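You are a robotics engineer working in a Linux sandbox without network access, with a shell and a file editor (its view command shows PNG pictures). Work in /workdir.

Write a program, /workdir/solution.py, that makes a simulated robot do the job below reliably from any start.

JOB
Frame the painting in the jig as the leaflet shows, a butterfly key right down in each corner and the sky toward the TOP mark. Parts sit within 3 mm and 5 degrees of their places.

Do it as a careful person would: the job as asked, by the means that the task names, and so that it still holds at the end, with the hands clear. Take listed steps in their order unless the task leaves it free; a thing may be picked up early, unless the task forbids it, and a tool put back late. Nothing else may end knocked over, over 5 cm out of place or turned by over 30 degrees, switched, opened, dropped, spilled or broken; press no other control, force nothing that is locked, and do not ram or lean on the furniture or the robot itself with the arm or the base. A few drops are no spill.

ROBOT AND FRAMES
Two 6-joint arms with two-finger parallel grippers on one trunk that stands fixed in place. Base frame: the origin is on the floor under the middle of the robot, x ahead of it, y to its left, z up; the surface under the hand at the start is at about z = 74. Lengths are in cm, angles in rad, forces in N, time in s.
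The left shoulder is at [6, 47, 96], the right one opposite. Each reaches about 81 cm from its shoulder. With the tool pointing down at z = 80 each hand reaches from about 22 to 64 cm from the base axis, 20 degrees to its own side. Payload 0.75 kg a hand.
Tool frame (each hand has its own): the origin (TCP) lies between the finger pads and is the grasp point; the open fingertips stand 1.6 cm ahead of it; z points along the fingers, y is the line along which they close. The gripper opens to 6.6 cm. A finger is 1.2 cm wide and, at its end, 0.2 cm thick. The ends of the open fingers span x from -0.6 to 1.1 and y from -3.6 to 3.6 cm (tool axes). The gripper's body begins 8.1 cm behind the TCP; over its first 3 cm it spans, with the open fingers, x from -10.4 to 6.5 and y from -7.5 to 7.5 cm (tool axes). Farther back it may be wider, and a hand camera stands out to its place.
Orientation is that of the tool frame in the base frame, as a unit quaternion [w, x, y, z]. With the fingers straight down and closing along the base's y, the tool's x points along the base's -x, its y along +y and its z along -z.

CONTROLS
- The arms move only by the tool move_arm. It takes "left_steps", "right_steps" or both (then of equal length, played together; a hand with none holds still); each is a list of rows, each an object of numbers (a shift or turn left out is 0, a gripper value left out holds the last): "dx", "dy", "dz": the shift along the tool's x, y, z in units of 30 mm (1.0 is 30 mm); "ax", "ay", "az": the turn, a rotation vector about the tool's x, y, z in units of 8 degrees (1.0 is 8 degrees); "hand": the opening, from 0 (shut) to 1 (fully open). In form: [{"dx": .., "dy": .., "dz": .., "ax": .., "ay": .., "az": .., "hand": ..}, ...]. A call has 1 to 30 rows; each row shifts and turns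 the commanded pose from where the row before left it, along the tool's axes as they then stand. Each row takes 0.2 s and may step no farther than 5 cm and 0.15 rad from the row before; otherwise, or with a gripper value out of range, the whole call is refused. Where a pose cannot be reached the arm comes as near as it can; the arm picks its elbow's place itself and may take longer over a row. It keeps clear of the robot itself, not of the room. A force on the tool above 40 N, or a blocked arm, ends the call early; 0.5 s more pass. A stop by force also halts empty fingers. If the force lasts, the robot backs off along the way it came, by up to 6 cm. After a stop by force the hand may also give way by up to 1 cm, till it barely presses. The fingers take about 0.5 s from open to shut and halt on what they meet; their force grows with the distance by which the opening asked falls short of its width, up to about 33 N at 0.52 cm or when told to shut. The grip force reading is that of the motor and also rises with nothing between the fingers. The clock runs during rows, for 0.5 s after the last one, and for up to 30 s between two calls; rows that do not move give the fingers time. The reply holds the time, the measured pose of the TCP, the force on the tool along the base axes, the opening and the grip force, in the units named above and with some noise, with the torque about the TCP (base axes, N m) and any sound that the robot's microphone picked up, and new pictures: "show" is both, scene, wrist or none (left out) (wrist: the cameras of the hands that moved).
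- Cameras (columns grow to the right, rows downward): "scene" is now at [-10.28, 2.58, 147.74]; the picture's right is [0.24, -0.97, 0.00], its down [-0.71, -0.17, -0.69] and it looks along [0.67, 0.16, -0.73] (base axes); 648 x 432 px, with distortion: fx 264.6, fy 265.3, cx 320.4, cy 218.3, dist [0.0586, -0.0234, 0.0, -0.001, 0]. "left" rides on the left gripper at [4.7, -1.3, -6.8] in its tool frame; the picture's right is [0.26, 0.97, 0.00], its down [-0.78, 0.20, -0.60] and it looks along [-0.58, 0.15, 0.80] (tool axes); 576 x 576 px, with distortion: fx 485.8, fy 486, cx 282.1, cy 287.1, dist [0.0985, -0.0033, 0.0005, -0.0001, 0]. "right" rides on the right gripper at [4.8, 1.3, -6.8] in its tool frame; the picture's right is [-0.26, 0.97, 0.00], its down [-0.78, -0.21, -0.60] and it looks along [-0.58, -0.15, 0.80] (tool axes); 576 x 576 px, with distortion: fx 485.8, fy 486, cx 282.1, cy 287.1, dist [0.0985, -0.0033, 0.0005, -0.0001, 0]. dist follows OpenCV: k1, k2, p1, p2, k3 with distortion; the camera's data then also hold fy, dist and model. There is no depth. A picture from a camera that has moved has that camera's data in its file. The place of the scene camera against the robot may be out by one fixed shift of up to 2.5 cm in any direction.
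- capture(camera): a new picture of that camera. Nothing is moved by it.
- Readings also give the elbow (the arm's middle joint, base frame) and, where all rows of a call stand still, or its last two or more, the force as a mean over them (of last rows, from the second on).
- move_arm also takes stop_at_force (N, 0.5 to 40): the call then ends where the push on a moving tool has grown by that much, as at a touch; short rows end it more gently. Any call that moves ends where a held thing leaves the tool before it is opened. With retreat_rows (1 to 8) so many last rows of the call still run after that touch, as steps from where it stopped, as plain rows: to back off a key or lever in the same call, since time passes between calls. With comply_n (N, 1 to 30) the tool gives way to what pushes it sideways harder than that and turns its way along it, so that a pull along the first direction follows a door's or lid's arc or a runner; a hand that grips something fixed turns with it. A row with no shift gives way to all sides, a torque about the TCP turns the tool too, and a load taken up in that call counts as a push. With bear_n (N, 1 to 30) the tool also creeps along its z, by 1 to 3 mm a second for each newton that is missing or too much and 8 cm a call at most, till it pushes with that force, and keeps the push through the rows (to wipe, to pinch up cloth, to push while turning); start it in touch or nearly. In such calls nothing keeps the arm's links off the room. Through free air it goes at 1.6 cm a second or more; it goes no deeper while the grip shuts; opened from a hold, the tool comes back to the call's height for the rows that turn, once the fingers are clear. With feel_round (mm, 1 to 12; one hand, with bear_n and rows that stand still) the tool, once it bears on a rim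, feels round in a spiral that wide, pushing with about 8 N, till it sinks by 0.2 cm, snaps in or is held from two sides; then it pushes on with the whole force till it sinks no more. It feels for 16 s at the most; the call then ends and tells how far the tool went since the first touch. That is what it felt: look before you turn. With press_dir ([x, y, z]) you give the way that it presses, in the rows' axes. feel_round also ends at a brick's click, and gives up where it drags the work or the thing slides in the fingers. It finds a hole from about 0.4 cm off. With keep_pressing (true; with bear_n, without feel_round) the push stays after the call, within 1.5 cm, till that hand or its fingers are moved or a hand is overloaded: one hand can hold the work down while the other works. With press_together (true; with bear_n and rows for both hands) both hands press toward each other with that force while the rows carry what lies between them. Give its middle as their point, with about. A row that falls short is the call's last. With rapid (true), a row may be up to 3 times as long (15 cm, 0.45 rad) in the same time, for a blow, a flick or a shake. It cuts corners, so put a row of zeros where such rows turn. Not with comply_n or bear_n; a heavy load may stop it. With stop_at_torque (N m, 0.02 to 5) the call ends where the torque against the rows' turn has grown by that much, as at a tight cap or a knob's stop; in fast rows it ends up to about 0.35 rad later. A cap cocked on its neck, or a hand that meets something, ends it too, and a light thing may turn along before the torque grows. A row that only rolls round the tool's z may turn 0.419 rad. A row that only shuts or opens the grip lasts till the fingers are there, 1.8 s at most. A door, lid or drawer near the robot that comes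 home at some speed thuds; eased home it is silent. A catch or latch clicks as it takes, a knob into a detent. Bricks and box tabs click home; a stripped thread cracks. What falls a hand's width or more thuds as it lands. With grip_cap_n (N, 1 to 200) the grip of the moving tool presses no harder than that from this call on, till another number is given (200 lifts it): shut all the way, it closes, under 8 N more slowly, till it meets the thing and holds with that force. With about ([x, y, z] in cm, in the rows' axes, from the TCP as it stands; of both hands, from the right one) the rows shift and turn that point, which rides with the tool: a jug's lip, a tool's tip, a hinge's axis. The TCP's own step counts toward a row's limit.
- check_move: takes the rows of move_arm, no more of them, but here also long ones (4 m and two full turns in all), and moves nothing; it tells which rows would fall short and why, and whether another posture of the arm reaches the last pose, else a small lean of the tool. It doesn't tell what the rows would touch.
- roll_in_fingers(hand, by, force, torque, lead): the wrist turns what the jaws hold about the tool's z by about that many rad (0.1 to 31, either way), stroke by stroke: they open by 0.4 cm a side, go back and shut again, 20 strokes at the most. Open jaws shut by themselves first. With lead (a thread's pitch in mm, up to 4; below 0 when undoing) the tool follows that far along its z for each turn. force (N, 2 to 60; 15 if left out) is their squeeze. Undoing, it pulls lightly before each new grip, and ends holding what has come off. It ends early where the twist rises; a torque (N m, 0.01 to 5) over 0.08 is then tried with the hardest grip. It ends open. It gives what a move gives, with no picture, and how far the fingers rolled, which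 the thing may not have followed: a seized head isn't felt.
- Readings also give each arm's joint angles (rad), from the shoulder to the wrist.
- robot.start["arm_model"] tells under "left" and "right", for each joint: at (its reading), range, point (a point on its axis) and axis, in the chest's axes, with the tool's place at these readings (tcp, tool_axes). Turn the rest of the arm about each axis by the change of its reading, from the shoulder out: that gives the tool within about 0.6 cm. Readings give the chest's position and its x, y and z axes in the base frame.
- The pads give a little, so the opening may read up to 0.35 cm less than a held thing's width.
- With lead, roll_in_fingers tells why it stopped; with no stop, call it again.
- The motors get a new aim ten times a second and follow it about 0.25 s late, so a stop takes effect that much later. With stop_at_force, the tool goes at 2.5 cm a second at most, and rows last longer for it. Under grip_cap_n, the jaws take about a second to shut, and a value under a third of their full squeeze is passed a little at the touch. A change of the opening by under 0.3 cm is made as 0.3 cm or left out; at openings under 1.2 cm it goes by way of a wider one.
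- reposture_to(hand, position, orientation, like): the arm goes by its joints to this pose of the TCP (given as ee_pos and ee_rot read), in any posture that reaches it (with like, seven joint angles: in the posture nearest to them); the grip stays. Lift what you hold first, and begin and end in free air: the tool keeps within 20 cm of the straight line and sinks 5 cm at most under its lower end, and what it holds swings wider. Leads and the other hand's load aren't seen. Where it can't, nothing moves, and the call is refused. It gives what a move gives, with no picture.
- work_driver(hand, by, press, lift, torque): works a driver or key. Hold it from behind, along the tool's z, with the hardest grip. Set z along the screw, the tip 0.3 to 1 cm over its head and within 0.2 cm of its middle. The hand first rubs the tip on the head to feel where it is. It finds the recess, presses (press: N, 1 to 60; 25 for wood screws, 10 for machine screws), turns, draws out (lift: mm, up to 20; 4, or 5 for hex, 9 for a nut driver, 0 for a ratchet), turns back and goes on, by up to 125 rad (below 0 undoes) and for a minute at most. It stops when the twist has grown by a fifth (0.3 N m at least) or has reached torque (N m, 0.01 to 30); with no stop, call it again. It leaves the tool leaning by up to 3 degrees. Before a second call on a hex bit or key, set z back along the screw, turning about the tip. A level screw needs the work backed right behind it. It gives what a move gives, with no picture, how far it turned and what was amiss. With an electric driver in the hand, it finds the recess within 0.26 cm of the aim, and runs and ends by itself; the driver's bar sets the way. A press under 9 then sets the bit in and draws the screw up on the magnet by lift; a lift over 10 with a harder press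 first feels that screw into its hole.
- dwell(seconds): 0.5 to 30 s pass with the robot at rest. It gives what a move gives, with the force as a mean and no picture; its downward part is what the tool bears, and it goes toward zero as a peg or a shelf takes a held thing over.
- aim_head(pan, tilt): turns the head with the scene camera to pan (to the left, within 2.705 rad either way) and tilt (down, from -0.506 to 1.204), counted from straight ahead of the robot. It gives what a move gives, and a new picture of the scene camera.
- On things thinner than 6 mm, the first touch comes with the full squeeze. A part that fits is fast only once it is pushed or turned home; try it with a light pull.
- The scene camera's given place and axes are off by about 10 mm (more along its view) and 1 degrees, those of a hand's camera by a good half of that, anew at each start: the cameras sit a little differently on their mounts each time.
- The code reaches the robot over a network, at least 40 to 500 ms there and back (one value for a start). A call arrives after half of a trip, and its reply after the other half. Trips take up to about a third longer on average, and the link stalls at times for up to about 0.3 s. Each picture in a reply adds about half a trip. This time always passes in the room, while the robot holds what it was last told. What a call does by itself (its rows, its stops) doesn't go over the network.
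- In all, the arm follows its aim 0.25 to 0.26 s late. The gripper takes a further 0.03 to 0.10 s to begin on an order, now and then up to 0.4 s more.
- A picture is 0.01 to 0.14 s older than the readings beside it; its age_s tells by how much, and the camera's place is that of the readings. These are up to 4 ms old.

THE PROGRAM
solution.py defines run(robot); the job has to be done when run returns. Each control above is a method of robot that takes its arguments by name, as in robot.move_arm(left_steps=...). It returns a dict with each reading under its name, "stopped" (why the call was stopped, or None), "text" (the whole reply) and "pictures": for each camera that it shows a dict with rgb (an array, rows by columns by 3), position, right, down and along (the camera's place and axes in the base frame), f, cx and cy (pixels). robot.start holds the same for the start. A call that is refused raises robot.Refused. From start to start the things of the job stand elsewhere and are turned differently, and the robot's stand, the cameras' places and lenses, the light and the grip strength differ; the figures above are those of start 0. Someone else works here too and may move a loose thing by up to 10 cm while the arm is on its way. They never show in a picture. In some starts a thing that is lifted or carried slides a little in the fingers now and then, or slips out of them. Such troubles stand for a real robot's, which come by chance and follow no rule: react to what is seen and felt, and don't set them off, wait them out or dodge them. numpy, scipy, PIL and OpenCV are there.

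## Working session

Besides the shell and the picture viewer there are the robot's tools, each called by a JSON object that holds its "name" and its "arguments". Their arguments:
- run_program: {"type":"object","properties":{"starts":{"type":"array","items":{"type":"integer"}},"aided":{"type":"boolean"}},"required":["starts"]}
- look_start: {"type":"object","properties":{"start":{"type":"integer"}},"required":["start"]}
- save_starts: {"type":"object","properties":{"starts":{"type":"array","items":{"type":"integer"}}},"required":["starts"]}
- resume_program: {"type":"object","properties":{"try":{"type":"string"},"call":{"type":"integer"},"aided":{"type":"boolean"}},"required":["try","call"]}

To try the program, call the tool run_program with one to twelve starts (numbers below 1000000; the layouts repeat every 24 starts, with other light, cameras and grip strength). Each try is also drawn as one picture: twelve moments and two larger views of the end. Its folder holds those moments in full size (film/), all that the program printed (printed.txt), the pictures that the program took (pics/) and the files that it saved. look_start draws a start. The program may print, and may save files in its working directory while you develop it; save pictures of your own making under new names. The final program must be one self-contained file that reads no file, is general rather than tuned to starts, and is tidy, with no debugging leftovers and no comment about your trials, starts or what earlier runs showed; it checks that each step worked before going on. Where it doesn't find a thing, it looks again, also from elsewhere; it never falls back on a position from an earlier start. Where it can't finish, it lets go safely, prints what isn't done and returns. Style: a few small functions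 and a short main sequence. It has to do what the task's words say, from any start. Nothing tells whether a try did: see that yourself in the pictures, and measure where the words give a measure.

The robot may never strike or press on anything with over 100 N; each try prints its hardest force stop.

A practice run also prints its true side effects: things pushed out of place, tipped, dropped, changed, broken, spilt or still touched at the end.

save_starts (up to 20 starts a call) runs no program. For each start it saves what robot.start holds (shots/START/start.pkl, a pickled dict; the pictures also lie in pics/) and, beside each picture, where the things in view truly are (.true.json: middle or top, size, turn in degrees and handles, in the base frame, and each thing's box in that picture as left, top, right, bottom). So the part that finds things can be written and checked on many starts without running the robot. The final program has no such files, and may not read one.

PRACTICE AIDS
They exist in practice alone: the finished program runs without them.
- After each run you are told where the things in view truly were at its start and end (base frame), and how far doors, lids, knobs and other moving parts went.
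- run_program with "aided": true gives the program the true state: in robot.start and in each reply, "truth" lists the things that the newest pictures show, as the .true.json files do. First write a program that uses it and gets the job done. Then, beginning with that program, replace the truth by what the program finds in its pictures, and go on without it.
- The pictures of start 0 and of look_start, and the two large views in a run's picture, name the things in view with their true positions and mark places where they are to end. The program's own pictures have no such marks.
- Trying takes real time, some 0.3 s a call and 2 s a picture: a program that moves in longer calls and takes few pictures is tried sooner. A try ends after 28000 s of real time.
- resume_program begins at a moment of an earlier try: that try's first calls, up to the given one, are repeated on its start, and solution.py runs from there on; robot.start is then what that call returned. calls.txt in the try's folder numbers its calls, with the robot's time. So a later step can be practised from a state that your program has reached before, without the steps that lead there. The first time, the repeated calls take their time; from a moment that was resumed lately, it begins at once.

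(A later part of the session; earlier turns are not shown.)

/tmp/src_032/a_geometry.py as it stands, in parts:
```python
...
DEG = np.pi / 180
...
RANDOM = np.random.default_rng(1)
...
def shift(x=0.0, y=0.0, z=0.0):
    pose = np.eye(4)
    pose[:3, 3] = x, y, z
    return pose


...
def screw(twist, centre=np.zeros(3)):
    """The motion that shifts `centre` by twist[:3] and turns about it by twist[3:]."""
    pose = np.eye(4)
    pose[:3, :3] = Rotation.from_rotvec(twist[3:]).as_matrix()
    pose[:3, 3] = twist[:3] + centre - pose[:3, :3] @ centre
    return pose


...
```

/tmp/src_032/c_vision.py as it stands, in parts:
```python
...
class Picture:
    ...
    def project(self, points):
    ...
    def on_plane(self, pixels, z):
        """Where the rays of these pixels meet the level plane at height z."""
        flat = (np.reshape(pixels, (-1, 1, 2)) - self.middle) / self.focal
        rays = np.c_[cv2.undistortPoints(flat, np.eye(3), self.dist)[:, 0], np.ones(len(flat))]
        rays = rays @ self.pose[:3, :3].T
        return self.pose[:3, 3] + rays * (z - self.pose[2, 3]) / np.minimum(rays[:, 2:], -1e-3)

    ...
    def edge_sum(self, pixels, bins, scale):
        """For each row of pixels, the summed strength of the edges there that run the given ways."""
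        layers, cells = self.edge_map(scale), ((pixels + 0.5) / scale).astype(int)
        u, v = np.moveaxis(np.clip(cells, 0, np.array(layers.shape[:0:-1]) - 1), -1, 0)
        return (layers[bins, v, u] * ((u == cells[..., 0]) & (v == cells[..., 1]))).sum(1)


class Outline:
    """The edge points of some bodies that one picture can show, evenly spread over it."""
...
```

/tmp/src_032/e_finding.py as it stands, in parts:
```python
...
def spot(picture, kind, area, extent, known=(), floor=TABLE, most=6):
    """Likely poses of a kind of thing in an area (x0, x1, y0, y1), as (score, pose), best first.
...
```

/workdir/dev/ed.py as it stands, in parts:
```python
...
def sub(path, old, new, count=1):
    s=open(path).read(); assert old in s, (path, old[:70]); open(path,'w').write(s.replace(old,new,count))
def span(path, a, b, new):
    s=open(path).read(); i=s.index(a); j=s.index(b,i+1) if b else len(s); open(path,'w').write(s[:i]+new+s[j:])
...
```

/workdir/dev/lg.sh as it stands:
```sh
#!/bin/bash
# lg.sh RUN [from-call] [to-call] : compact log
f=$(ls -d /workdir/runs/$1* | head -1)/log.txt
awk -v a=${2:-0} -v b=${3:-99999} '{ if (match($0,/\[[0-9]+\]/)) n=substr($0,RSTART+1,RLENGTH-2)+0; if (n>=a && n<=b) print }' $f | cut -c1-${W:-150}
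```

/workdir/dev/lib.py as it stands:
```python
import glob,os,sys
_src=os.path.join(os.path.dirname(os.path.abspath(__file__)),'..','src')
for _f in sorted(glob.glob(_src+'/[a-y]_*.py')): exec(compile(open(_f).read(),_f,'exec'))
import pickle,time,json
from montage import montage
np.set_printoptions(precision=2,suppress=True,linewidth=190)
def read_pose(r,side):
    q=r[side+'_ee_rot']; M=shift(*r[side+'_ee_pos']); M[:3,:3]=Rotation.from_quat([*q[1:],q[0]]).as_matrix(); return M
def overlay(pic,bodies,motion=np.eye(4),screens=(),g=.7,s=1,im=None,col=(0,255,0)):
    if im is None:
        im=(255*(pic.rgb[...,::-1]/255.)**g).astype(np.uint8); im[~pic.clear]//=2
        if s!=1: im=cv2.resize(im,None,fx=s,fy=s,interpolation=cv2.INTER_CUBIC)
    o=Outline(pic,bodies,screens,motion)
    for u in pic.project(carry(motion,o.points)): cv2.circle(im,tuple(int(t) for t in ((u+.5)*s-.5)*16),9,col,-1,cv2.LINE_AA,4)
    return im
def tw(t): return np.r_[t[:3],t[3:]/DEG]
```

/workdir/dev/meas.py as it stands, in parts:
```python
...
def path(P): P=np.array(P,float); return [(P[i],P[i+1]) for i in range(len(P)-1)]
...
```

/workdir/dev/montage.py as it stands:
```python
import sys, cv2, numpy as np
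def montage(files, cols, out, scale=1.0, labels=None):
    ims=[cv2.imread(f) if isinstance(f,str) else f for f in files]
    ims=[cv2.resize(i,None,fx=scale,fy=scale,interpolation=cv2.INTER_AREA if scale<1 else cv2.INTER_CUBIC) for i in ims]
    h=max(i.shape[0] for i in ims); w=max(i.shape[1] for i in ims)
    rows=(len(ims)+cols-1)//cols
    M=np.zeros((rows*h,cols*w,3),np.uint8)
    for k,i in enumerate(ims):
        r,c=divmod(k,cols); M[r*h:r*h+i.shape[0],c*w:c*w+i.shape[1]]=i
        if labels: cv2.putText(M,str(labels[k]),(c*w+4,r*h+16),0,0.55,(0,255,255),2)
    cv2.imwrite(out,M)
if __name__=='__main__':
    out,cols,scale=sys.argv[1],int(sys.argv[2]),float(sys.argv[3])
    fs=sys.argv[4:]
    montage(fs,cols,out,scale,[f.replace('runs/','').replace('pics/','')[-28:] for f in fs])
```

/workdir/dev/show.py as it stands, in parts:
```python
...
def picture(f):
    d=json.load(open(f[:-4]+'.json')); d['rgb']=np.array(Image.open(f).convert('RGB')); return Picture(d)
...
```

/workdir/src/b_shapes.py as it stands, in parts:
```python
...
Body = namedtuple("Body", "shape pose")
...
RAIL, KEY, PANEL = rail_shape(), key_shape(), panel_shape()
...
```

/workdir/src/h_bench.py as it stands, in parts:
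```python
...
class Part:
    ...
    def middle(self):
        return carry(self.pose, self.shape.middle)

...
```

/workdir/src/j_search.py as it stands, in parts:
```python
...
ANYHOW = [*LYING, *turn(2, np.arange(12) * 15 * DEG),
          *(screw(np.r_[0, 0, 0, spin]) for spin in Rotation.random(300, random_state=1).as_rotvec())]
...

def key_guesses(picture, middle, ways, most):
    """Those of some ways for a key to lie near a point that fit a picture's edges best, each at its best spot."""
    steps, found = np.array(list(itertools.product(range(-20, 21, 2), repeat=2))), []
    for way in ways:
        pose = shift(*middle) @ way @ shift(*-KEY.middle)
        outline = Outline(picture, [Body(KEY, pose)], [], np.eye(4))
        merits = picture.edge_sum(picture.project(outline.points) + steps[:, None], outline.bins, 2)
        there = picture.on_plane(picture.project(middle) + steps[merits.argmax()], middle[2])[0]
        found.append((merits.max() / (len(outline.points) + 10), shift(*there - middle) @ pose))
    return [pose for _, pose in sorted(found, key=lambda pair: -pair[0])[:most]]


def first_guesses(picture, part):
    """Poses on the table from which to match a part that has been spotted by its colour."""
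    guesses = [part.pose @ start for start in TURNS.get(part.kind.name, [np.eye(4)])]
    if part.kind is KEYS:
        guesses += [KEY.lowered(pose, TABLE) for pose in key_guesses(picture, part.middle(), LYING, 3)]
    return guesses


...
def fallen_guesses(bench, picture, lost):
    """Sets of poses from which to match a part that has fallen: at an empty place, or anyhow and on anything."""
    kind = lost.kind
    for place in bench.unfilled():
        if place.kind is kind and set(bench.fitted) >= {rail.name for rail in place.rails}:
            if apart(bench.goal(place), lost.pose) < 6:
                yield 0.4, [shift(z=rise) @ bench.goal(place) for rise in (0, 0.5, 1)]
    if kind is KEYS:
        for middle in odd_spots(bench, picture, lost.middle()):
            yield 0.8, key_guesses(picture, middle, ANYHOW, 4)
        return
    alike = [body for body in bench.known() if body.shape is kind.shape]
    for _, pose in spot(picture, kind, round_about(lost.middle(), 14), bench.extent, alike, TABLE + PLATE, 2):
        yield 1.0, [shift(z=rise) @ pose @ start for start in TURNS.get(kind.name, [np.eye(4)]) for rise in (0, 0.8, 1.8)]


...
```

View /workdir/runs/033_start110/film.png

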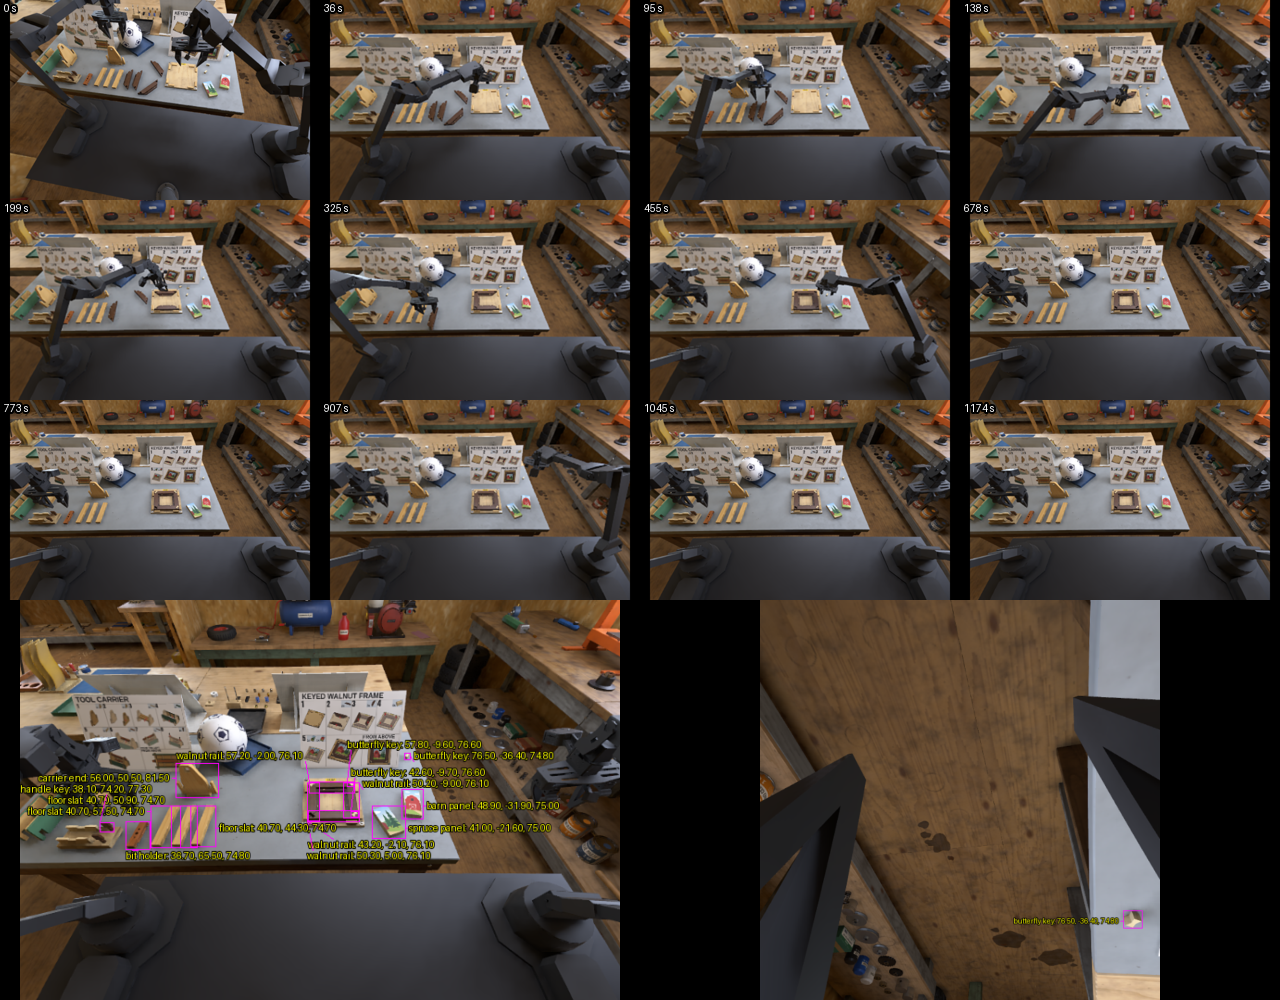

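```bash
cd /workdir; W=200 dev/lg.sh 033_start111 332 391 | sed 's/^ *//; s/  */ /g' | grep -v "=align [RJ]" | cut -c1-170 | head -150
```

```text
[332] put bottom left key (33.84 10.96 75.80 y-134.7 t0.0)
[333] =align K pic333 s0.24 n92 d[-0.04 -0.06 -0.05] r[ 0.2 0. -0.9]
[333] =align K pic333 s0.39 n127 d[ 0.35 -0.28 -0.14] r[-2.6 0.8 -0.3]
[333] =align K pic333 s0.38 n118 d[ 0.56 0.05 -1.04] r[ 4.9 -6.1 -3.5]
[334] =route r q[ 1.14 0.85 1.15 -0.43 0.55 -2.45] miss [-6. 6. 4. 1. 9. -3.]
[335] =align K pic335 s0.39 n121 d[0.4 0.13 0.09] r[ 0.6 -0.6 -1.8]
[335] =align K pic335 s0.57 n124 d[ 0.26 0.27 -0.19] r[2.2 6.5 0.5]
[335] =align K pic335 s0.48 n109 d[ 0.52 0.58 -0.38] r[12.2 -4.8 -1.8]
[337] =to r 2.0 off [-0.24 0.21 0.25] [0.6 0. 0.1] F[-2. -5. 1.]
[338] =align K pic338 s0.58 n126 d[-0.02 -0.01 0.02] r[ 0.5 1.1 -0.3]
[338] =align K pic338 s0.62 n117 d[-0.09 0.05 0.04] r[2.7 3.3 0.3]
[338] =align K pic338 s0.62 n124 d[ 0.06 0.14 -0.2 ] r[ 3.9 -0.9 -0.3]
[340] =to r 0.8 off [-0.04 0.1 0. ] [ 0.1 -0.1 0.3] F[-2. -4. 2.]
[341] =align K pic341 s0.59 n124 d[-0.03 -0.02 0.04] r[ 0.6 1.4 -0.7]
[341] =align K pic341 s0.61 n113 d[ 0.06 0.13 -0.21] r[ 3.8 -0.8 -0.2]
[341] =align K pic341 s0.62 n123 d[ 0.06 0.13 -0.21] r[ 3.8 -0.9 -0.2]
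[341] =line_up (33.83 10.95 77.23 y-135.0 t0.5) truth []
[341] on r 0.8 off [0.02 0.04 0.07] [ 0.3 0.1 -0. ] F[-2. -4. 2.]
[342] =on r 0.0 off [0.11 0.17 0.6 ] [ 0.3 0.1 -0.3] F[-3. -6. 6.]
[344] =to r 0.8 off [ 0.02 -0.06 0.14] [-0. 0.2 -0.3] F[-3. -6. 1.]
[345] =align K pic345 s0.56 n120 d[-0.07 0.02 0. ] r[1.5 2.8 0.3]
[345] =align K pic345 s0.62 n113 d[ 0.06 0.13 -0.23] r[ 3.9 -0.8 -0.3]
[345] =align K pic345 s0.62 n120 d[ 0.06 0.13 -0.23] r[ 3.8 -1. -0.3]
[347] =to r 0.8 off [-0.08 0. -0.1 ] [-0. 0.1 0.2] F[-2. -6. 2.]
[348] =align K pic348 s0.62 n113 d[-0. -0. -0.01] r[-0. -0. -0.1]
[348] =align K pic348 s0.62 n116 d[ 0. -0.01 -0.02] r[-0.2 -0.2 0. ]
[348] =align K pic348 s0.60 n122 d[ 0. -0.01 -0.02] r[-0.2 -0.1 -0. ]
[348] =line_up (33.81 10.89 77.09 y-134.7 t0.5) truth []
[349] =fingers_to 1.44 -> 1.44
[351] TROUBLE the key slipped out
[351] #### fill bottom left key t=730 real=776
[351] let_go (33.90 10.98 77.14 y-134.9 t0.4)
[352] =fingers_to 1.10 -> 1.10
[353] find_fallen key [33.89 10.98 77.94]
[354] =route r q[ 1.12 0.82 1. -0.26 0.83 -2.57] miss [ 3. 2. -9. 3. 9. -4.]
[355] =spot barn panel 0.00@30,11,120 0.00@30,3,-120 0.00@25,10,180 0.00@34,15,30
[355] =spot spruce panel 0.01@31,12,45 0.00@31,5,-45 0.00@28,16,105 0.00@30,-1,-120
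[355] =spot rail 0.36@30,11,-120 0.25@28,16,10 0.23@29,13,-150 0.20@27,13,-140
[355] =spot key 0.29@30,13,0 0.18@30,-2,0 0.15@30,11,0 0.15@39,20,0
[355] =align K pic355 s0.43 n115 d[-0.13 0.07 -0.01] r[-1.6 0.4 -0.4]
[355] =align K pic355 s0.43 n115 d[-0.05 0.01 0.03] r[-1.4 0.8 -0.1]
[355] =align K pic355 s0.45 n122 d[ 0.43 -0.35 0.02] r[ 4.9 3.5 -0.6]
[355] =align K pic355 s0.40 n118 d[ 0.61 -0.58 -0.01] r[ 2.3 0.3 -0.9]
[355] =check_part False (33.85 10.91 75.80 y-134.6 t0.0) mid [33.85 10.91 76.6 ] []
[355] =align K pic355 s0.39 n32 d[ 0.12 -0.01 -0.08] r[-5.8 -3.2 -5.3]
[355] =align K pic355 s0.37 n31 d[ 0.05 -0.07 -0.01] r[-0.3 -1.1 -1.1]
[355] =align K pic355 s0.39 n32 d[-0.04 -0.06 0.15] r[ 4.4 4.1 -2.3]
[355] =align K pic355 s0.33 n62 d[ 0.16 0.07 -0.05] r[ 8.8 -1.1 -9.3]
[355] =align K pic355 s0.34 n36 d[ 0.18 -0.11 0.06] r[ 0.7 1. -8.9]
[355] =check_part False (33.83 11.69 77.87 y-49.2 t102.5) mid [34.34 11.1 77.7 ] []
[355] =align K pic355 s0.36 n25 d[-0.08 -0.08 0.03] r[-0.3 -0.3 1.9]
[355] =align K pic355 s0.29 n11 d[ 0.16 -0.34 -0. ] r[ 0.4 0.7 -0.9]
[355] =align K pic355 s0.33 n23 d[ 0.14 -0.01 -0. ] r[-0.5 0.3 8.3]
[355] =align K pic355 s0.31 n29 d[ 0.33 -0.2 -0.02] r[ 0.4 1.1 -4.5]
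[355] =align K pic355 s0.33 n19 d[-0.09 -0.03 -0.01] r[ 0.7 -1.3 7.7]
[355] =check_part False (33.25 11.15 76.67 y-49.2 t102.5) mid [33.77 10.56 76.5 ] []
[355] =align K pic355 s0.38 n23 d[-0.04 -0.11 0.01] r[ 1.9 -0.1 7. ]
[355] =align K pic355 s0.48 n41 d[ 0.74 -0.73 -0.03] r[-1.9 -0.4 3.3]
[355] =align K pic355 s0.44 n23 d[ 0.23 -0.2 -0.02] r[1.2 0.7 3.6]
[355] =align K pic355 s0.39 n21 d[ 0.01 -0.01 0.01] r[-0.3 -0.8 4.6]
[355] =align K pic355 s0.44 n23 d[ 0.17 -0.11 -0.02] r[2.3 0.5 6.9]
[355] =check_part False (33.44 11.40 76.03 y-138.8 t53.6) mid [33.93 10.98 76.5 ] []
[355] =align K pic355 s0.37 n70 d[ 0.45 0.82 -0.08] r[ 3.8 4.4 -13.3]
[355] =align K pic355 s0.41 n72 d[0.29 0.23 0.03] r[-0.7 -0.5 6.3]
[355] =align K pic355 s0.41 n64 d[0.49 1.34 0.06] r[13.1 -5.7 11.3]
[355] =align K pic355 s0.21 n52 d[-0.62 1.08 0.22] r[-11.1 -8.3 -3.9]
[355] =align K pic355 s0.34 n69 d[ 0.51 1.21 -0.07] r[8.4 7.4 6.8]
[355] =check_part False (33.80 9.69 76.90 y60.0 t0.0) mid [33.8 9.69 77.7 ] []
[355] =align K pic355 s0.36 n113 d[ 0.02 -0.82 0.2 ] r[-5.1 5. -1.5]
[355] =align K pic355 s0.37 n107 d[-0.03 -0.56 0.2 ] r[-0.9 10.2 0.6]
[355] =align K pic355 s0.43 n99 d[ 0.2 -1.56 0.09] r[-5.5 4. -5.7]
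[355] =align K pic355 s0.42 n39 d[ 0.03 -0.48 0.02] r[ 1.5 -0.9 1.4]
[355] =align K pic355 s0.36 n116 d[-0.07 -0.77 0.13] r[-6.7 -0.5 -6.4]
[355] =check_part False (30.09 6.38 75.97 y-91.1 t95.2) mid [30.89 6.4 75.9 ] []
[355] =align K pic355 s0.30 n93 d[-0.02 -0.08 -0.2 ] r[ 3.7 0.9 -1.4]
[355] =align K pic355 s0.34 n124 d[-0.02 -0.81 0.06] r[ 2.7 11. -0.5]
[355] =align K pic355 s0.33 n115 d[-0.01 -1.59 0.22] r[-0.3 15.2 0.4]
[355] =align K pic355 s0.35 n91 d[-0. -1.08 -0.03] r[-1.6 5. 0.5]
[355] =align K pic355 s0.24 n91 d[ 0.02 -0.53 -0.3 ] r[ 0.8 -16.9 5.1]
[355] =check_part False (32.29 6.59 77.53 y117.1 t78.0) mid [31.5 6.6 77.7] []
[355] =align K pic355 s0.36 n118 d[ 0.01 -0.8 0.27] r[-5.3 5.5 -0.6]
[355] =align K pic355 s0.39 n109 d[-0.02 0.03 0.23] r[ 1.8 9.9 -0. ]
[355] =align K pic355 s0.39 n40 d[-0.01 -0.63 0.06] r[ 0.6 -2.7 6.1]
[355] =align K pic355 s0.42 n97 d[ 0.19 -0.78 0.05] r[-0.1 4.8 -6.9]
[355] =align K pic355 s0.35 n113 d[-0.07 -0.31 0.1 ] r[-0.6 0.1 -7. ]
[355] =check_part False (30.13 4.64 75.97 y-91.1 t95.2) mid [30.92 4.66 75.9 ] []
[355] =align K pic355 s0.35 n114 d[-0.03 0.03 0.16] r[ 8.9 6.3 -2.1]
[355] =align K pic355 s0.46 n93 d[ 0.1 0.11 -0.05] r[-3.5 2.7 2.3]
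[355] =align K pic355 s0.54 n61 d[-0.1 0.02 -0.04] r[ 2.6 -0.3 -8.1]
[355] =align K pic355 s0.41 n117 d[-0.02 0.35 0.31] r[ 1.4 10.5 0.1]
[355] =align K pic355 s0.47 n50 d[ 0.13 0.19 -0.13] r[-5. -2.9 -5.8]
[355] =is_new_part False s0.54 n61 clear -0.59
[355] =check_part False (30.18 0.35 75.97 y-91.1 t95.2) mid [30.97 0.37 75.9 ] []
[355] =align K pic355 s0.29 n88 d[-0.03 -0.09 0.18] r[-0.1 9.6 -1. ]
[355] =align K pic355 s0.41 n71 d[ 0.1 -1.02 -0.1 ] r[-0.8 4.5 -7. ]
[355] =align K pic355 s0.36 n67 d[ 0.01 -1. -0.1 ] r[ 2.3 0.7 -0.6]
[355] =align K pic355 s0.27 n93 d[-1.18 0.54 0.04] r[-2.5 -2.9 -3.9]
[355] =align K pic355 s0.54 n45 d[ 0.12 -0.51 0.05] r[-1. 4.6 -6.9]
[355] =is_new_part False s0.54 n45 clear 0.11
[355] =check_part False (30.52 10.93 77.77 y-91.1 t95.2) mid [31.32 10.95 77.7 ] []
[357] =route r q[-0.15 -0.52 2.19 0. 1.47 -0.15] miss [ 4. 11. -2. -5. -1. 5.]
[358] =route l q[0.64 0.61 1.18 0.46 1.53 1.22] miss [-8. 0. 1. -2. -2. -5.]
[359] =spot barn panel 0.01@29,14,165 0.00@22,10,90 0.00@25,20,-120 0.00@27,9,150
[359] =spot spruce panel 0.01@30,14,165 0.00@22,10,90 0.00@23,18,-90 0.00@38,15,30
[359] =spot rail 0.36@31,12,-130 0.29@30,14,-90 0.26@25,24,-100 0.24@39,12,20
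[359] =spot key 0.21@26,20,0 0.18@47,25,0 0.18@43,29,0 0.17@50,22,0
[359] =align K pic359 s0.44 n73 d[-0.09 0.07 0. ] r[-0.5 -0.7 -0.4]
[359] =align K pic359 s0.50 n93 d[-0.05 -0.02 0.04] r[-1.9 1.2 -0.1]
[359] =align K pic359 s0.58 n96 d[ 0.4 -0.43 0.01] r[2.7 4.9 0.2]
[359] =align K pic359 s0.48 n92 d[ 0.62 -0.61 -0. ] r[ 2.4 -1. -0.3]
[359] =is_new_part True s0.58 n96 clear -0.26
[359] =check_part True (34.25 10.48 76.81 y-134.5 t5.6) mid [34.32 10.44 77.6 ] []
[359] =find_fallen ['(34.25 10.48 76.81 y-134.5 t5.6) mid [34.32 10.44 77.6 ]'] | truth []
[359] =misfit [0.74 1.09] off (0.02 0.59 1.01 y0.3 t5.6) []
[359] pick left key (34.25 10.48 76.81 y-134.5 t5.6) tilt -10 x -0.0 w 2.2 h 0.9
[360] =route l q[0.83 0.84 0.97 0.02 1.66 0.01] miss [-3. 0. 5. 3. -6. 5.]
[361] =align K pic361 s0.40 n158 d[-0.5 0.54 -0.02] r[ 1.5 -3.8 -0.4]
[361] =align K pic361 s0.35 n150 d[-0.63 0.68 0.03] r[-5.2 -3.4 3.4]
[361] =check_part False (34.25 10.48 76.81 y-134.5 t5.6) mid [34.32 10.44 77.6 ] []
[361] TROUBLE the key is not where it was
[361] #### fill bottom left key t=770 real=844
[361] find_fallen key [34.32 10.44 77.6 ]
[362] =route l q[0.85 0.81 0.96 0. 1.74 0.11] miss [-4. -1. 3. 2. -4. -0.]
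[363] =spot barn panel 0.01@30,10,-120 0.00@28,16,165 0.00@36,16,30 0.00@25,11,165
[363] =spot spruce panel 0.03@31,12,45 0.01@28,16,150 0.00@26,6,-150 0.00@32,20,60
[363] =spot rail 0.31@34,11,70 0.25@36,11,30 0.22@42,21,180 0.21@28,15,-130
[363] =spot key 0.35@30,13,0 0.26@40,18,0 0.23@30,11,0 0.19@30,8,0
[363] =align K pic363 s0.35 n119 d[ 0.06 -0.04 0. ] r[-1.1 -2.5 -2. ]
[363] =align K pic363 s0.36 n115 d[ 0.04 0.09 -0.01] r[ 3.6 -4.6 -1.9]
[363] =align K pic363 s0.40 n133 d[-0.14 0.02 -0.01] r[ 1.9 -0.6 -2.3]
[363] =align K pic363 s0.36 n118 d[-0.3 -0. -0. ] r[ 1.5 -6.3 -1.4]
[363] =check_part False (33.85 10.89 75.80 y-134.8 t0.0) mid [33.85 10.89 76.6 ] []
[363] =align K pic363 s0.41 n44 d[-0.09 -0.02 0.04] r[0.8 2.9 0.2]
[363] =align K pic363 s0.30 n104 d[ 0.05 0.15 -0.06] r[ 5.4 -1.9 -2.3]
[363] =align K pic363 s0.35 n74 d[-0.08 -0.02 0.08] r[ 6.2 -0.5 1.4]
[363] =align K pic363 s0.38 n67 d[ 0.03 -0.04 0.01] r[ 4. 11.1 1.8]
[363] =align K pic363 s0.39 n93 d[-0.33 0.08 0.16] r[3.3 8.9 3.1]
[363] =check_part False (34.03 11.70 77.54 y0.7 t78.2) mid [34.5 11.08 77.7 ] []
[363] =align K pic363 s0.40 n36 d[-0.2 -0.01 0.09] r[ 1.4 4.5 11.9]
[363] =align K pic363 s0.30 n38 d[-1.34 0.72 0. ] r[-4.2 0.9 0.1]
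[363] =align K pic363 s0.41 n52 d[-0.63 0.46 -0.13] r[ 4.4 9.7 -1.2]
[363] =align K pic363 s0.28 n55 d[-0.12 0.02 -0.14] r[12.1 1.1 -4.6]
[363] =align K pic363 s0.42 n51 d[-0.55 0.54 -0.02] r[ 1.7 0.5 -2.1]
[363] =check_part False (33.30 10.80 77.48 y147.7 t73.9) mid [33.76 10.19 77.7 ] []
[363] =align K pic363 s0.44 n53 d[0.72 0.7 0.01] r[ 1.2 -1.2 -0.2]
[363] =align K pic363 s0.31 n96 d[-0.09 -0.02 0.01] r[-0.5 1.2 13.5]
[363] =align K pic363 s0.34 n95 d[ 0. -0.21 0.01] r[0.3 0.5 1.2]
[363] =align K pic363 s0.35 n67 d[0.73 1.04 0.08] r[ 1.5 -4.3 -4.3]
[363] =align K pic363 s0.27 n80 d[-0.02 0.28 0.01] r[-2.1 0.8 -0.5]
[363] =check_part False (31.46 9.01 75.90 y-90.0 t90.0) mid [30.66 9.01 75.9 ] []
```

```bash
cd /workdir; ls runs/033_start111/pics | awk -F_ '$1>=340 && $1<=392' | tr '\n' ' '
```

```text
341_right.json 341_right.png 344_right.json 344_right.png 347_right.json 347_right.png 353_right.json 353_right.png 361_right.json 361_right.png 363_right.json 363_right.png 365_right.json 365_right.png 372_right.json 372_right.png 378_right.json 378_right.png 380_right.json 380_right.png 383_right.json 383_right.png 386_right.json 386_right.png 391_right.json 391_right.png 
```

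```bash
cd /workdir; W=200 dev/lg.sh 033_start111 365 391 | sed 's/^ *//; s/  */ /g' | grep -v "=align [RJ]\|=spot\|=align K pic\(365\|38[3-9]\|39\)\|check_part False" | cut -c1-170 | head -60; python3 dev/show.py 033_start111 341 348 359 361 365 377 379 381 c=150 s=1.5 w=K cols=4 o=0 2>&1 | tail -3
```

```text
[365] =is_new_part True s0.55 n97 clear 0.02
[365] =check_part True (33.76 10.98 76.82 y-134.7 t1.8) mid [33.79 10.99 77.62] []
[365] =find_fallen ['(33.76 10.98 76.82 y-134.7 t1.8) mid [33.79 10.99 77.62]'] | truth []
[365] =misfit [0.09 1.07] off (-0.03 -0.07 1.02 y0.0 t1.8) []
[365] press 18 [33.79 10.91 77.6 ]
[366] =route l q[ 0.91 0.66 1.36 -0.15 1.22 -1.18] miss [-3. 1. -3. 1. 1. -5.]
[369] =to l 1.8 off [-0.07 -0.01 -0.08] [ 0.3 -0.2 0.1] F[1. 0. 2.]
[371] =to l 0.5 off [-0.03 -0.03 0.03] [0. 0.5 0. ] F[1. 1. 2.]
[371] on l 0.5 off [-0.03 -0.03 0.03] [0. 0.5 0. ] F[1. 1. 2.]
[372] =on l 0.0 off [ 0.02 -0.07 0.32] [-0. -0. -0.2] F[-2. 1. 11.]
[372] bear 18 [33.81 10.84 77.92]
[374] =bear 77.01 [33.61 11.27 77.02]
[376] =fingers_to 6.60 -> 6.60
[377] =align K pic377 s0.29 n143 d[ 0.06 -0.01 0. ] r[ 0. 0. -0.2]
[377] =align K pic377 s0.29 n139 d[ 0.04 0. -0. ] r[ 0.4 0.4 -0.2]
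[378] =route l q[0.64 0.67 1.37 0.48 1.31 1.1 ] miss [-5. 4. 3. 2. -1. -5.]
[379] =align K pic379 s0.36 n120 d[ 0.07 -0.11 0. ] r[ 0. 0. -0.1]
[379] =align K pic379 s0.35 n116 d[ 0.06 -0.08 -0.02] r[ 1.1 0.6 -0.2]
[380] =route l q[0.79 0.38 1.54 0.2 0.98 2.38] miss [-3. 1. -1. 2. 2. -3.]
[381] =align K pic381 s0.35 n78 d[ 0.06 -0.12 0. ] r[0. 0. 0.]
[381] =align K pic381 s0.38 n80 d[ 0.05 -0.08 -0.02] r[1.2 0.7 0. ]
[381] #### fill bottom left key t=831 real=943
[381] find_fallen key [33.85 10.91 76.6 ]
[382] =route l q[0.65 0.42 1.72 0.59 0.88 1.62] miss [-3. -0. 0. 4. -0. -1.]
[383] =is_new_part False s0.51 n97 clear -0.48
[383] =is_new_part False s0.47 n61 clear 0.06
[383] =is_new_part False s0.53 n81 clear -0.60
[385] =route l q[ 1.05 0.28 1.73 -0.61 0.96 -1.83] miss [-3. 4. -9. 2. -2. 1.]
[386] =is_new_part False s0.50 n98 clear 0.00
[386] =is_new_part False s0.50 n49 clear -0.06
[386] =is_new_part False s0.50 n64 clear -0.38
[386] =is_new_part False s0.51 n64 clear -0.52
[387] =route l q[ 0.92 0.71 1.09 -0.2 1.68 -0.5 ] miss [-4. 5. -3. -2. 1. -2.]
[388] =is_new_part False s0.50 n107 clear -0.03
[388] =is_new_part False s0.52 n58 clear -0.09
[389] =route l q[0.64 0.61 1.05 0.46 1.64 1.29] miss [-6. 5. -3. 3. 6. -6.]
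[390] =is_new_part False s0.55 n81 clear -0.24
[390] =find_fallen [] | truth []
[391] =route l q[-0.15 -0.52 2.19 0. 1.47 -0.15] miss [-8. 13. -1. 4. -4. -4.]
```

View /workdir/dev/m.png

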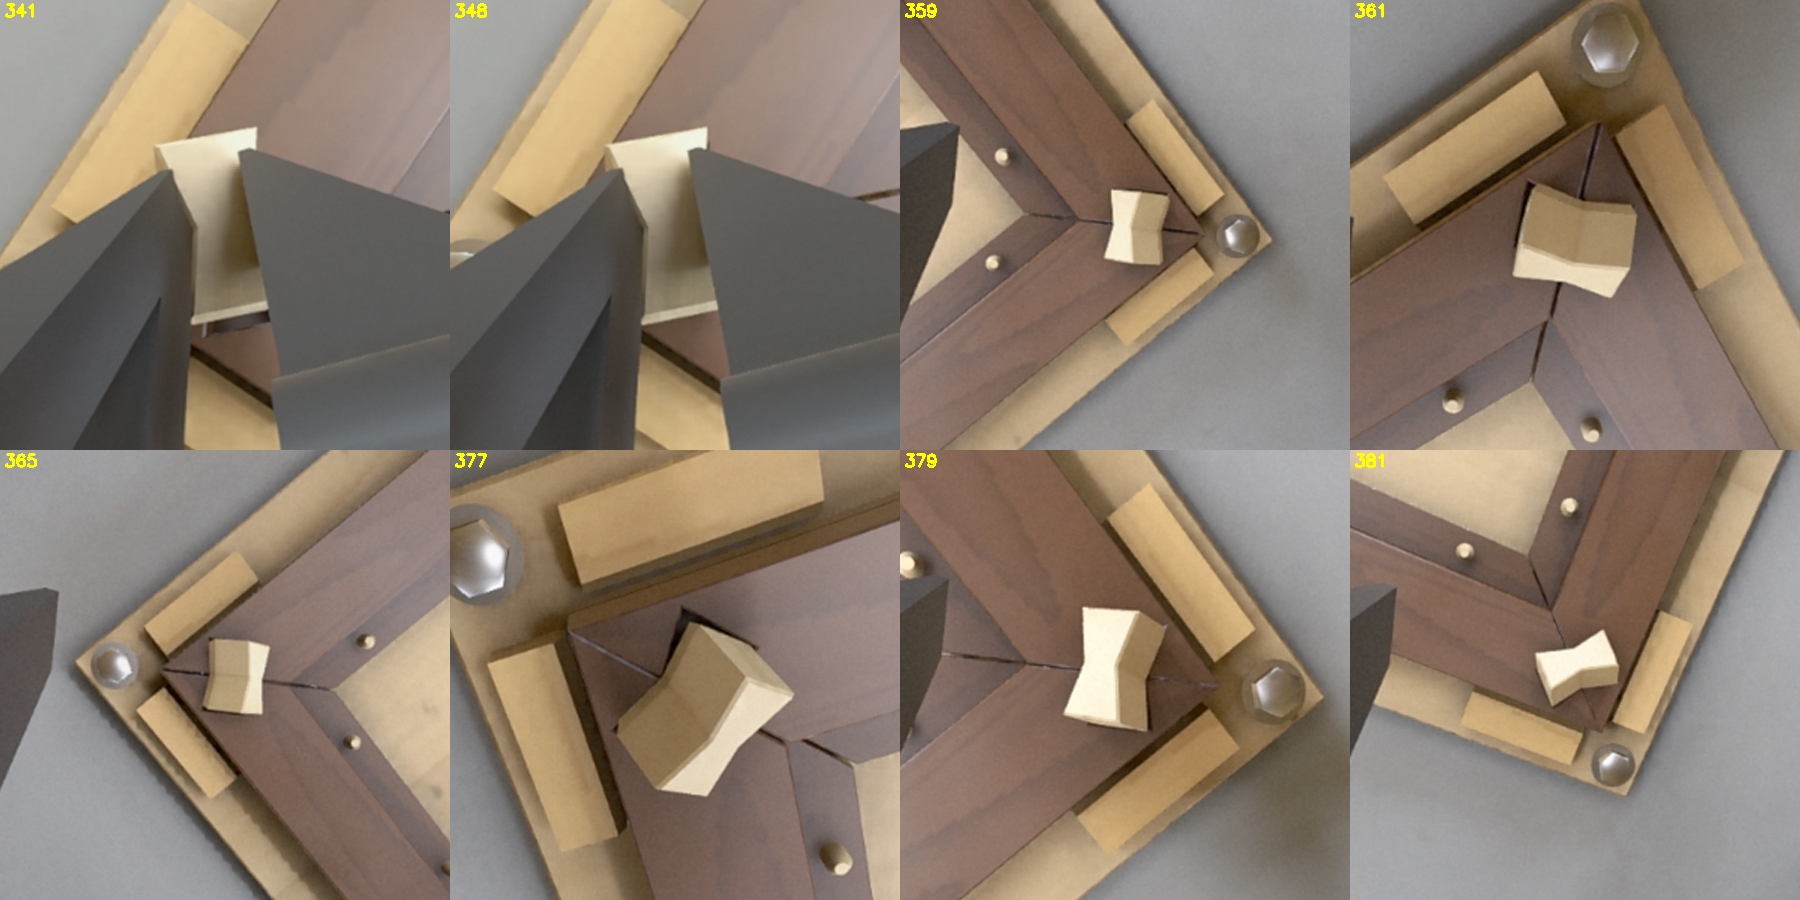

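```bash
cd /workdir/dev; cat t_fall.py; cat x_debug.py | head -120; cat lib.py | head -40
```

```text
"""t_fall.py RUN...: replay the fallen-part search on the saved pictures"""
from st import *
import lib
_S=[]
_n=is_new_part
def _w(b,pic,p,found,fit,flat):
    r=_n(b,pic,p,found,fit,flat); _S.append((fit.score,fit.count)); return r
check_part.__globals__['is_new_part']=_w
from show import load, picture
import re
for run in sys.argv[1:]:
    F,files=load(run); log=open('/workdir/runs/%s/log.txt'%run).read()
    for c0,c1,res in re.findall(r'\[(\d+)\] find_fallen .*?\[(\d+)\] =find_fallen ([^\n]*)',log,re.S):
        print(run,c0,res.split('|')[1][:110])
        for c in [c for c in sorted(files) if int(c0)<c<=int(c1)]:
            b=restore(run,int(c0)); lost=b.fallen[-1]; pic=picture(files[c]); arm=b.arms['right' in files[c]]
            arm.track(inverse(arm.sign,pic.pose@inv(arm.given_mount))); pic.pose=arm.camera(); pic.blank(fingers(arm.tool(),OPEN)); t=time.time()
            check_hand(b,arm,pic); before=list(b.loose); note_parts(b,arm,pic,round_about(lost.middle(),14))
            out=['table %s'%p.middle().round(1) for p in b.loose if p.kind is lost.kind and p not in before and p.doubt<=SEEN]
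            if b.missing(lost.kind)>0:
              for n,(doubt,guesses) in enumerate(fallen_guesses(b,pic,lost)):
                p=Part(lost.kind,guesses[0],doubt)
                if check_part(b,arm,pic,p,guesses,flat=False): out.append('#%d s%.2f n%d %s y%.0f t%.0f'%(n,*_S[-1],(p.middle()-b.jig.pose[:3,3]*[1,1,0]).round(1),yaw_of(p.pose)/DEG,np.arccos(p.pose[2,2].clip(-1,1))/DEG)); b.loose.append(p)
            print('   ',c,'%.0fs'%(time.time()-t),out)
# ---- debugging hooks (never part of the final program)
import pickle, time, traceback, sys, os
np.set_printoptions(precision=2, suppress=True, linewidth=200)
_LOG = open('log.txt', 'w'); _N = {'call': 0, 'pic': 0, 'depth': 0}; _ST = {}; _FITS = []; _PICS = []
def dbg(*a):
    print('  ' * _N['depth'] + '[%d]' % _N['call'], *a, file=_LOG, flush=True)
def _pl(P): return '(%.2f %.2f %.2f y%.1f t%.1f)' % (*P[:3, 3], yaw_of(P) / DEG, np.arccos(np.clip(P[2, 2], -1, 1)) / DEG)
class _Robot:
    def __init__(s, r): s._r = r; s.start = r.start; s.Refused = r.Refused
    def __getattr__(s, n):
        f = getattr(s._r, n)
        def g(**k):
            _N['call'] += 1; r = f(**k); _ST['reply'] = r if 'clock' in r else _ST.get('reply', {})
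            if r.get('stopped') or 'short by' in r['text']: dbg('STOP', r.get('stopped'), [l for l in r['text'].split('\n') if 'stops so' in l or 'short by' in l or 'sound' in l], r.get('left_finger_gap'), r.get('right_finger_gap'))
            elif 'sound' in r['text'] or 'heard' in r['text']: dbg('SOUND', [l for l in r['text'].split('\n') if 'sound' in l or 'heard' in l])
            if r.get('pictures'): _N['pic'] = _N['call']; _PICS.append(_N['call']); _ST['truth'] = r.get('truth')
            return r
        return g
_QUIET = []
def _wrap(name, before=None, after=None, owner=None):
    f = getattr(owner, name) if owner else globals()[name]
    def g(*a, **k):
        if before: dbg(name, before(*a, **k))
        _N['depth'] += 1
        try: r = f(*a, **k)
        except Trouble as e:
            if e is not _ST.get('e'): _ST['e'] = e; dbg('TROUBLE', e)
            raise
        finally: _N['depth'] -= 1
        if after:
            t = after(r, *a, **k)
            if t is not None: dbg('=' + name, t)
        return r
    setattr(owner, name, g) if owner else globals().__setitem__(name, g)
def _shape_name(s): return {id(RAIL): 'R', id(KEY): 'K', id(PANEL): 'P', id(JIG): 'J', id(FINGER): 'F'}[id(s)]
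def _after_align(fit, jobs, modes):
    pic, bodies, screens = jobs[0]; c = bodies[0].pose
    d = between(c, fit.motion @ c)
    _FITS.append((_N['pic'], pic.pose.copy(), _ST.get('gap'), [(_shape_name(b.shape), b.pose.copy()) for b in bodies],
                  [(_shape_name(b.shape), b.pose.copy()) for b in screens], modes, tuple(fit), np.packbits(pic.clear)))
    return '%s pic%d s%.2f n%d d%s r%s' % (''.join(_shape_name(b.shape) for b in bodies), _N['pic'], fit.score, fit.count, d[:3], (d[3:] / DEG).round(1))
_wrap('align', None, _after_align)
_wrap('spot', None, lambda r, pic, kind, *a, **k: kind.name + ' ' + ' '.join('%.2f@%.0f,%.0f,%.0f' % (s, *P[:2, 3], yaw_of(P) / DEG) for s, P in r))
_wrap('bear', lambda arm, p, f: '%s %s' % (f, carry(arm.tool(), p)), lambda r, arm, p, f: '%.2f %s' % (r, carry(arm.tool(), p)), Arm); _wrap('learn_height', lambda arm, p, h: '%.2f' % (carry(arm.tool(), p)[2] - h), lambda r, arm, p, h: '%.2f F%s' % (carry(arm.tool(), p)[2] - h, _ST['reply'].get(arm.side + '_contact_force')), Arm)
def _gl(g, short):
    t, P = g.arm.tool(), g.pose(short)
    return '%s %.1f off %s %s F%s' % (g.arm.side[0], short, carry(t, TIP) - carry(P, TIP), (between(P, t)[3:] / DEG).round(1), np.round(_ST['reply'].get(g.arm.side + '_contact_force', 0)))
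_wrap('to', None, lambda r, g, short, *a: _gl(g, short), Glide); _wrap('on', lambda g, short, *a: _gl(g, short), lambda r, g, short, *a: _gl(g, 0), Glide)
_wrap('fingers_to', None, lambda r, arm, g: '%.2f -> %.2f' % (g, arm.gap), Arm)
_wrap('route', None, lambda r, b, arm, q, *a: '%s q%s miss %s' % (arm.side[0], q, (1000 * (q - arm.q)).round()))
_wrap('inspect', lambda b, p, *a: np.array(p), lambda r, b, *a: ' '.join('%s%s%s' % (p.kind.name[0], '?' * (p.doubt > SEEN), p.pose[:2, 3].round(1)) for p in b.loose))
_wrap('survey', None, lambda r, b, *a: _pl(b.jig.pose) + ' '.join('%s%s%s' % (p.kind.name[0], '?' * (p.doubt > SEEN), p.pose[:2, 3].round(1)) for p in b.loose))
_wrap('meet_jig', lambda b, arm: arm.side, lambda r, b, arm: '%s %s' % (arm.error[ZERO] / DEG, arm.error[SHOULDER]))
_wrap('pick', lambda b, arm, part, g: '%s %s %s tilt %.0f x %.1f w %.1f' % (arm.side, part.kind.name, _pl(part.pose), -np.arcsin(g.tool[2, 0]) / DEG, carry(g.tool, TIP)[0], g.width) + ' h %.1f' % (carry(part.pose @ g.tool, TIP)[2] - carry(part.pose, part.shape.corners)[:, 2].min()) + (' skew %.0f' % (g.skew / DEG) if g.skew else ''))
_wrap('put', lambda b, arm, pl: '%s %s' % (pl.name, _pl(b.goal(pl))))
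_wrap('let_go', lambda b, arm: _pl(in_hand(arm)[0].pose))
_wrap('press', lambda b, p, s, f: '%s %s' % (f, s)); _wrap('push_rail', lambda b, p, pl: _pl(p.pose))
def _tr(p): return [(t['centre'], t['yaw'], t['tilt']) for t in (_ST.get('truth') or []) if norm(np.array(t['centre']) - carry(p.pose, p.shape.points.mean(0))) < 5 and t['name'][-3:] == p.kind.name[-3:]]
_wrap('misfit', None, lambda r, b, p, pl: '%s off %s %s' % (np.array(r), _pl(inv(b.goal(pl)) @ p.pose), _tr(p)) if r[0] < 6 else None)
def _so(r, picture, body, others):
    colours = against_table(picture); w = colours[..., 0] - colours[..., 2]
    inside = picture.silhouette([body]) & picture.clear; around = picture.silhouette([body], 12) & ~picture.silhouette([body], 5) & picture.clear & ~picture.silhouette(others, 3)
    return '%s in %.2f (%.2f) out %.2f' % (r, (w[inside] > .14).mean(), np.median(w[inside]), (w[around] > .14).mean())
_wrap('stands_out', None, _so)
def _lu(r, bench, arm, *a):
    tr = [(t['centre'], t['yaw'], t['tilt']) for t in (_ST.get('truth') or []) if norm(np.array(t['centre']) - carry(arm.tool(), TIP)) < 6 and t['name'][-3:] == arm.held.kind.name[-3:]]
    return '%s truth %s' % (_pl(in_hand(arm)[0].pose), tr)
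_wrap('line_up', None, _lu)
_wrap('check_part', None, lambda r, b, arm, pic, p, *a, **k: '%s %s%s' % (r, _pl(p.pose), ' mid %s %s' % (p.middle(), _tr(p)) if not p.on_table() or p.pose[2, 2] < .9 else ''))
_wrap('is_new_part', None, lambda r, b, pic, p, found, fit, flat: '%s s%.2f n%d clear %.2f' % (r, fit.score, fit.count, clearance(found, b.known(p))))
def _ff(r, b, l): return '%s | truth %s' % (['%s mid %s' % (_pl(p.pose), p.middle()) for p in b.loose if p.doubt <= SEEN and norm(p.middle() - l.middle()) < 12 and p.kind is l.kind and (not p.on_table() or norm(p.middle() - l.middle()) < 9)], [(t['centre'], t['yaw'], t['tilt']) for t in (_ST.get('truth') or []) if norm(np.array(t['centre']) - l.middle()) < 9 and t['name'][-3:] == l.kind.name[-3:]])
_wrap('find_fallen', lambda b, l: (b.fallen.append(l), _dump(b, 'fallen'), b.fallen.pop(), '%s %s' % (l.kind.name, l.middle()))[3], _ff)
_wrap('review_rails', lambda b: '')
def _dump(bench, tag):
    arms = [{k: v for k, v in vars(a).items() if k not in ('robot', 'held')} for a in bench.arms]
    part = lambda p: (p.kind.name, {k: v for k, v in vars(p).items() if k not in ('kind', 'shape')})
    st = dict(arms=arms, jig=bench.jig.pose, extent=np.packbits(bench.extent), obstacles=np.round((bench.obstacles - TABLE) * 5).astype(np.uint8),
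              head_fix=bench.head_fix, loose=[part(p) for p in bench.loose], fitted={k: part(p) for k, p in bench.fitted.items()}, call=_N['call'], tag=tag,
              more=(bench.lost_at, [part(p) for p in bench.fallen], bench.key_fell))
    import zlib; open('state_%d.pkz' % _N['call'], 'wb').write(zlib.compress(pickle.dumps(st)))
def _restore(bench, st):
    def part(name, d):
        p = Part({k.name: k for k in KINDS}[name], d['pose'], d['doubt']); vars(p).update(d); return p
    for a, d in zip(bench.arms, st['arms']): vars(a).update(d)
    bench.jig = Body(JIG, st['jig']); bench.extent = np.unpackbits(st['extent']).reshape(GRID.shape[:2]) > 0
    bench.obstacles = (st['obstacles'] / 5 + TABLE).astype(np.float32); bench.head_fix = st['head_fix']
    bench.loose = [part(*p) for p in st['loose']]; bench.fitted = {k: part(*p) for k, p in st['fitted'].items()}
    _N['call'] += st['call']
    if 'more' in st: bench.lost_at, f, bench.key_fell = st['more']; bench.fallen = [part(*p) for p in ([f] if isinstance(f, tuple) else f or [])]
_fill = fill_next
def fill_next(bench):
    name = bench.unfilled()[0].name
    if STOP_BEFORE and name.startswith(STOP_BEFORE): _dump(bench, name); dbg('#### STOP before', name); raise SystemError('debug stop')
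    if not any(a.held for a in bench.arms): _dump(bench, name)
    dbg('#### fill', name, 't=%.0f real=%.0f' % (_ST.get('reply', {}).get('clock', 0), time.time() - _ST['t0']))
    if time.time() - _ST['t0'] > 4000: raise SystemError('debug time-out')
    try: _fill(bench)
    except ValueError: traceback.print_exc(file=_LOG); raise
_Bench, _bearings, _run = Bench, get_bearings, run
def get_bearings(bench):
    if RESUME is None: return _bearings(bench)
    import base64, zlib; _restore(bench, pickle.loads(zlib.decompress(base64.b64decode(RESUME))))
def run(robot):
    _ST['t0'] = time.time(); r = _Robot(robot)
    try: _run(r)
    except Exception: traceback.print_exc(file=sys.stdout); traceback.print_exc(file=_LOG)
    dbg('#### end t=%.0f real=%.0f' % (_ST.get('reply', {}).get('clock', 0), time.time() - _ST['t0']))
    import zlib; open('fits.pkz', 'wb').write(zlib.compress(pickle.dumps((_FITS, _PICS))))
import glob,os,sys
_src=os.path.join(os.path.dirname(os.path.abspath(__file__)),'..','src')
for _f in sorted(glob.glob(_src+'/[a-y]_*.py')): exec(compile(open(_f).read(),_f,'exec'))
import pickle,time,json
from montage import montage
np.set_printoptions(precision=2,suppress=True,linewidth=190)
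def read_pose(r,side):
    q=r[side+'_ee_rot']; M=shift(*r[side+'_ee_pos']); M[:3,:3]=Rotation.from_quat([*q[1:],q[0]]).as_matrix(); return M
def overlay(pic,bodies,motion=np.eye(4),screens=(),g=.7,s=1,im=None,col=(0,255,0)):
    if im is None:
        im=(255*(pic.rgb[...,::-1]/255.)**g).astype(np.uint8); im[~pic.clear]//=2
        if s!=1: im=cv2.resize(im,None,fx=s,fy=s,interpolation=cv2.INTER_CUBIC)
    o=Outline(pic,bodies,screens,motion)
    for u in pic.project(carry(motion,o.points)): cv2.circle(im,tuple(int(t) for t in ((u+.5)*s-.5)*16),9,col,-1,cv2.LINE_AA,4)
    return im
def tw(t): return np.r_[t[:3],t[3:]/DEG]
```

```bash
cd /workdir; cp -r src /tmp/src_033; cat dev/ed.py; cat > /tmp/e1.py <<'E'
import sys; sys.path.insert(0,'/workdir/dev')
from ed import *
span(J,'def key_guesses','def first_guesses','''def key_guesses(picture, middle, ways, most, spreads=()):
    """Those of some ways for a key to lie near a point that fit a picture's edges best, each at its best spot.

    For each of the spreads, the best ways so far are varied by angles of that size.
    """
    steps = np.array(list(itertools.product(range(-20, 21, 2), repeat=2)))

    def rated(way):
        pose = shift(*middle) @ way @ shift(*-KEY.middle)
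        outline = Outline(picture, [Body(KEY, pose)], [], np.eye(4))
        merits = picture.edge_sum(picture.project(outline.points) + steps[:, None], outline.bins, 2)
        there = picture.on_plane(picture.project(middle) + steps[merits.argmax()], middle[2])[0]
        return merits.max() / (len(outline.points) + 10), way, shift(*there - middle) @ pose

    def best(ways, count):
        return sorted(map(rated, ways), key=lambda rating: -rating[0])[:count]

    found = best(ways, 3 * most)
    for spread in spreads:
        spins = [screw(np.r_[0, 0, 0, spin]) for spin in RANDOM.normal(size=(20, 3)) * spread * DEG]
        found = [best([way, *spins @ way], 1)[0] for _, way, _ in found]
    return [pose for *_, pose in best([way for _, way, _ in found], most)]


''')
sub(J,'key_guesses(picture, middle, ANYHOW, 4)','key_guesses(picture, middle, ANYHOW, 4, (9, 4))')
E
python3 /tmp/e1.py; cd dev; time python3 t_fall.py 033_start111
```

```text
import os; os.chdir('/workdir')
def sub(path, old, new, count=1):
    s=open(path).read(); assert old in s, (path, old[:70]); open(path,'w').write(s.replace(old,new,count))
def span(path, a, b, new):
    s=open(path).read(); i=s.index(a); j=s.index(b,i+1) if b else len(s); open(path,'w').write(s[:i]+new+s[j:])
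A,B,C,D,E_,F,G,H,I,J,K,Z=['src/'+f for f in sorted(os.listdir('src')) if f.endswith('.py')][:12]
X='dev/x_debug.py'
033_start111 353  truth []
    355 19s ['#4 s0.67 n47 [-7.4  7.4 77.6] y-134 t52']
    359 18s ['#0 s0.57 n91 [-7.1  7.  77.6] y-135 t5', '#2 s0.60 n72 [-10.    1.6  77.6] y93 t77']
033_start111 361  truth []
    363 19s []
    365 17s []
033_start111 381  truth []
    383 20s ['#1 s0.55 n89 [-7.4  7.  77.6] y41 t26']
    386 17s []
    388 19s []
    390 16s []
real	2m26.333s
user	3m31.724s
sys	0m0.172s
```

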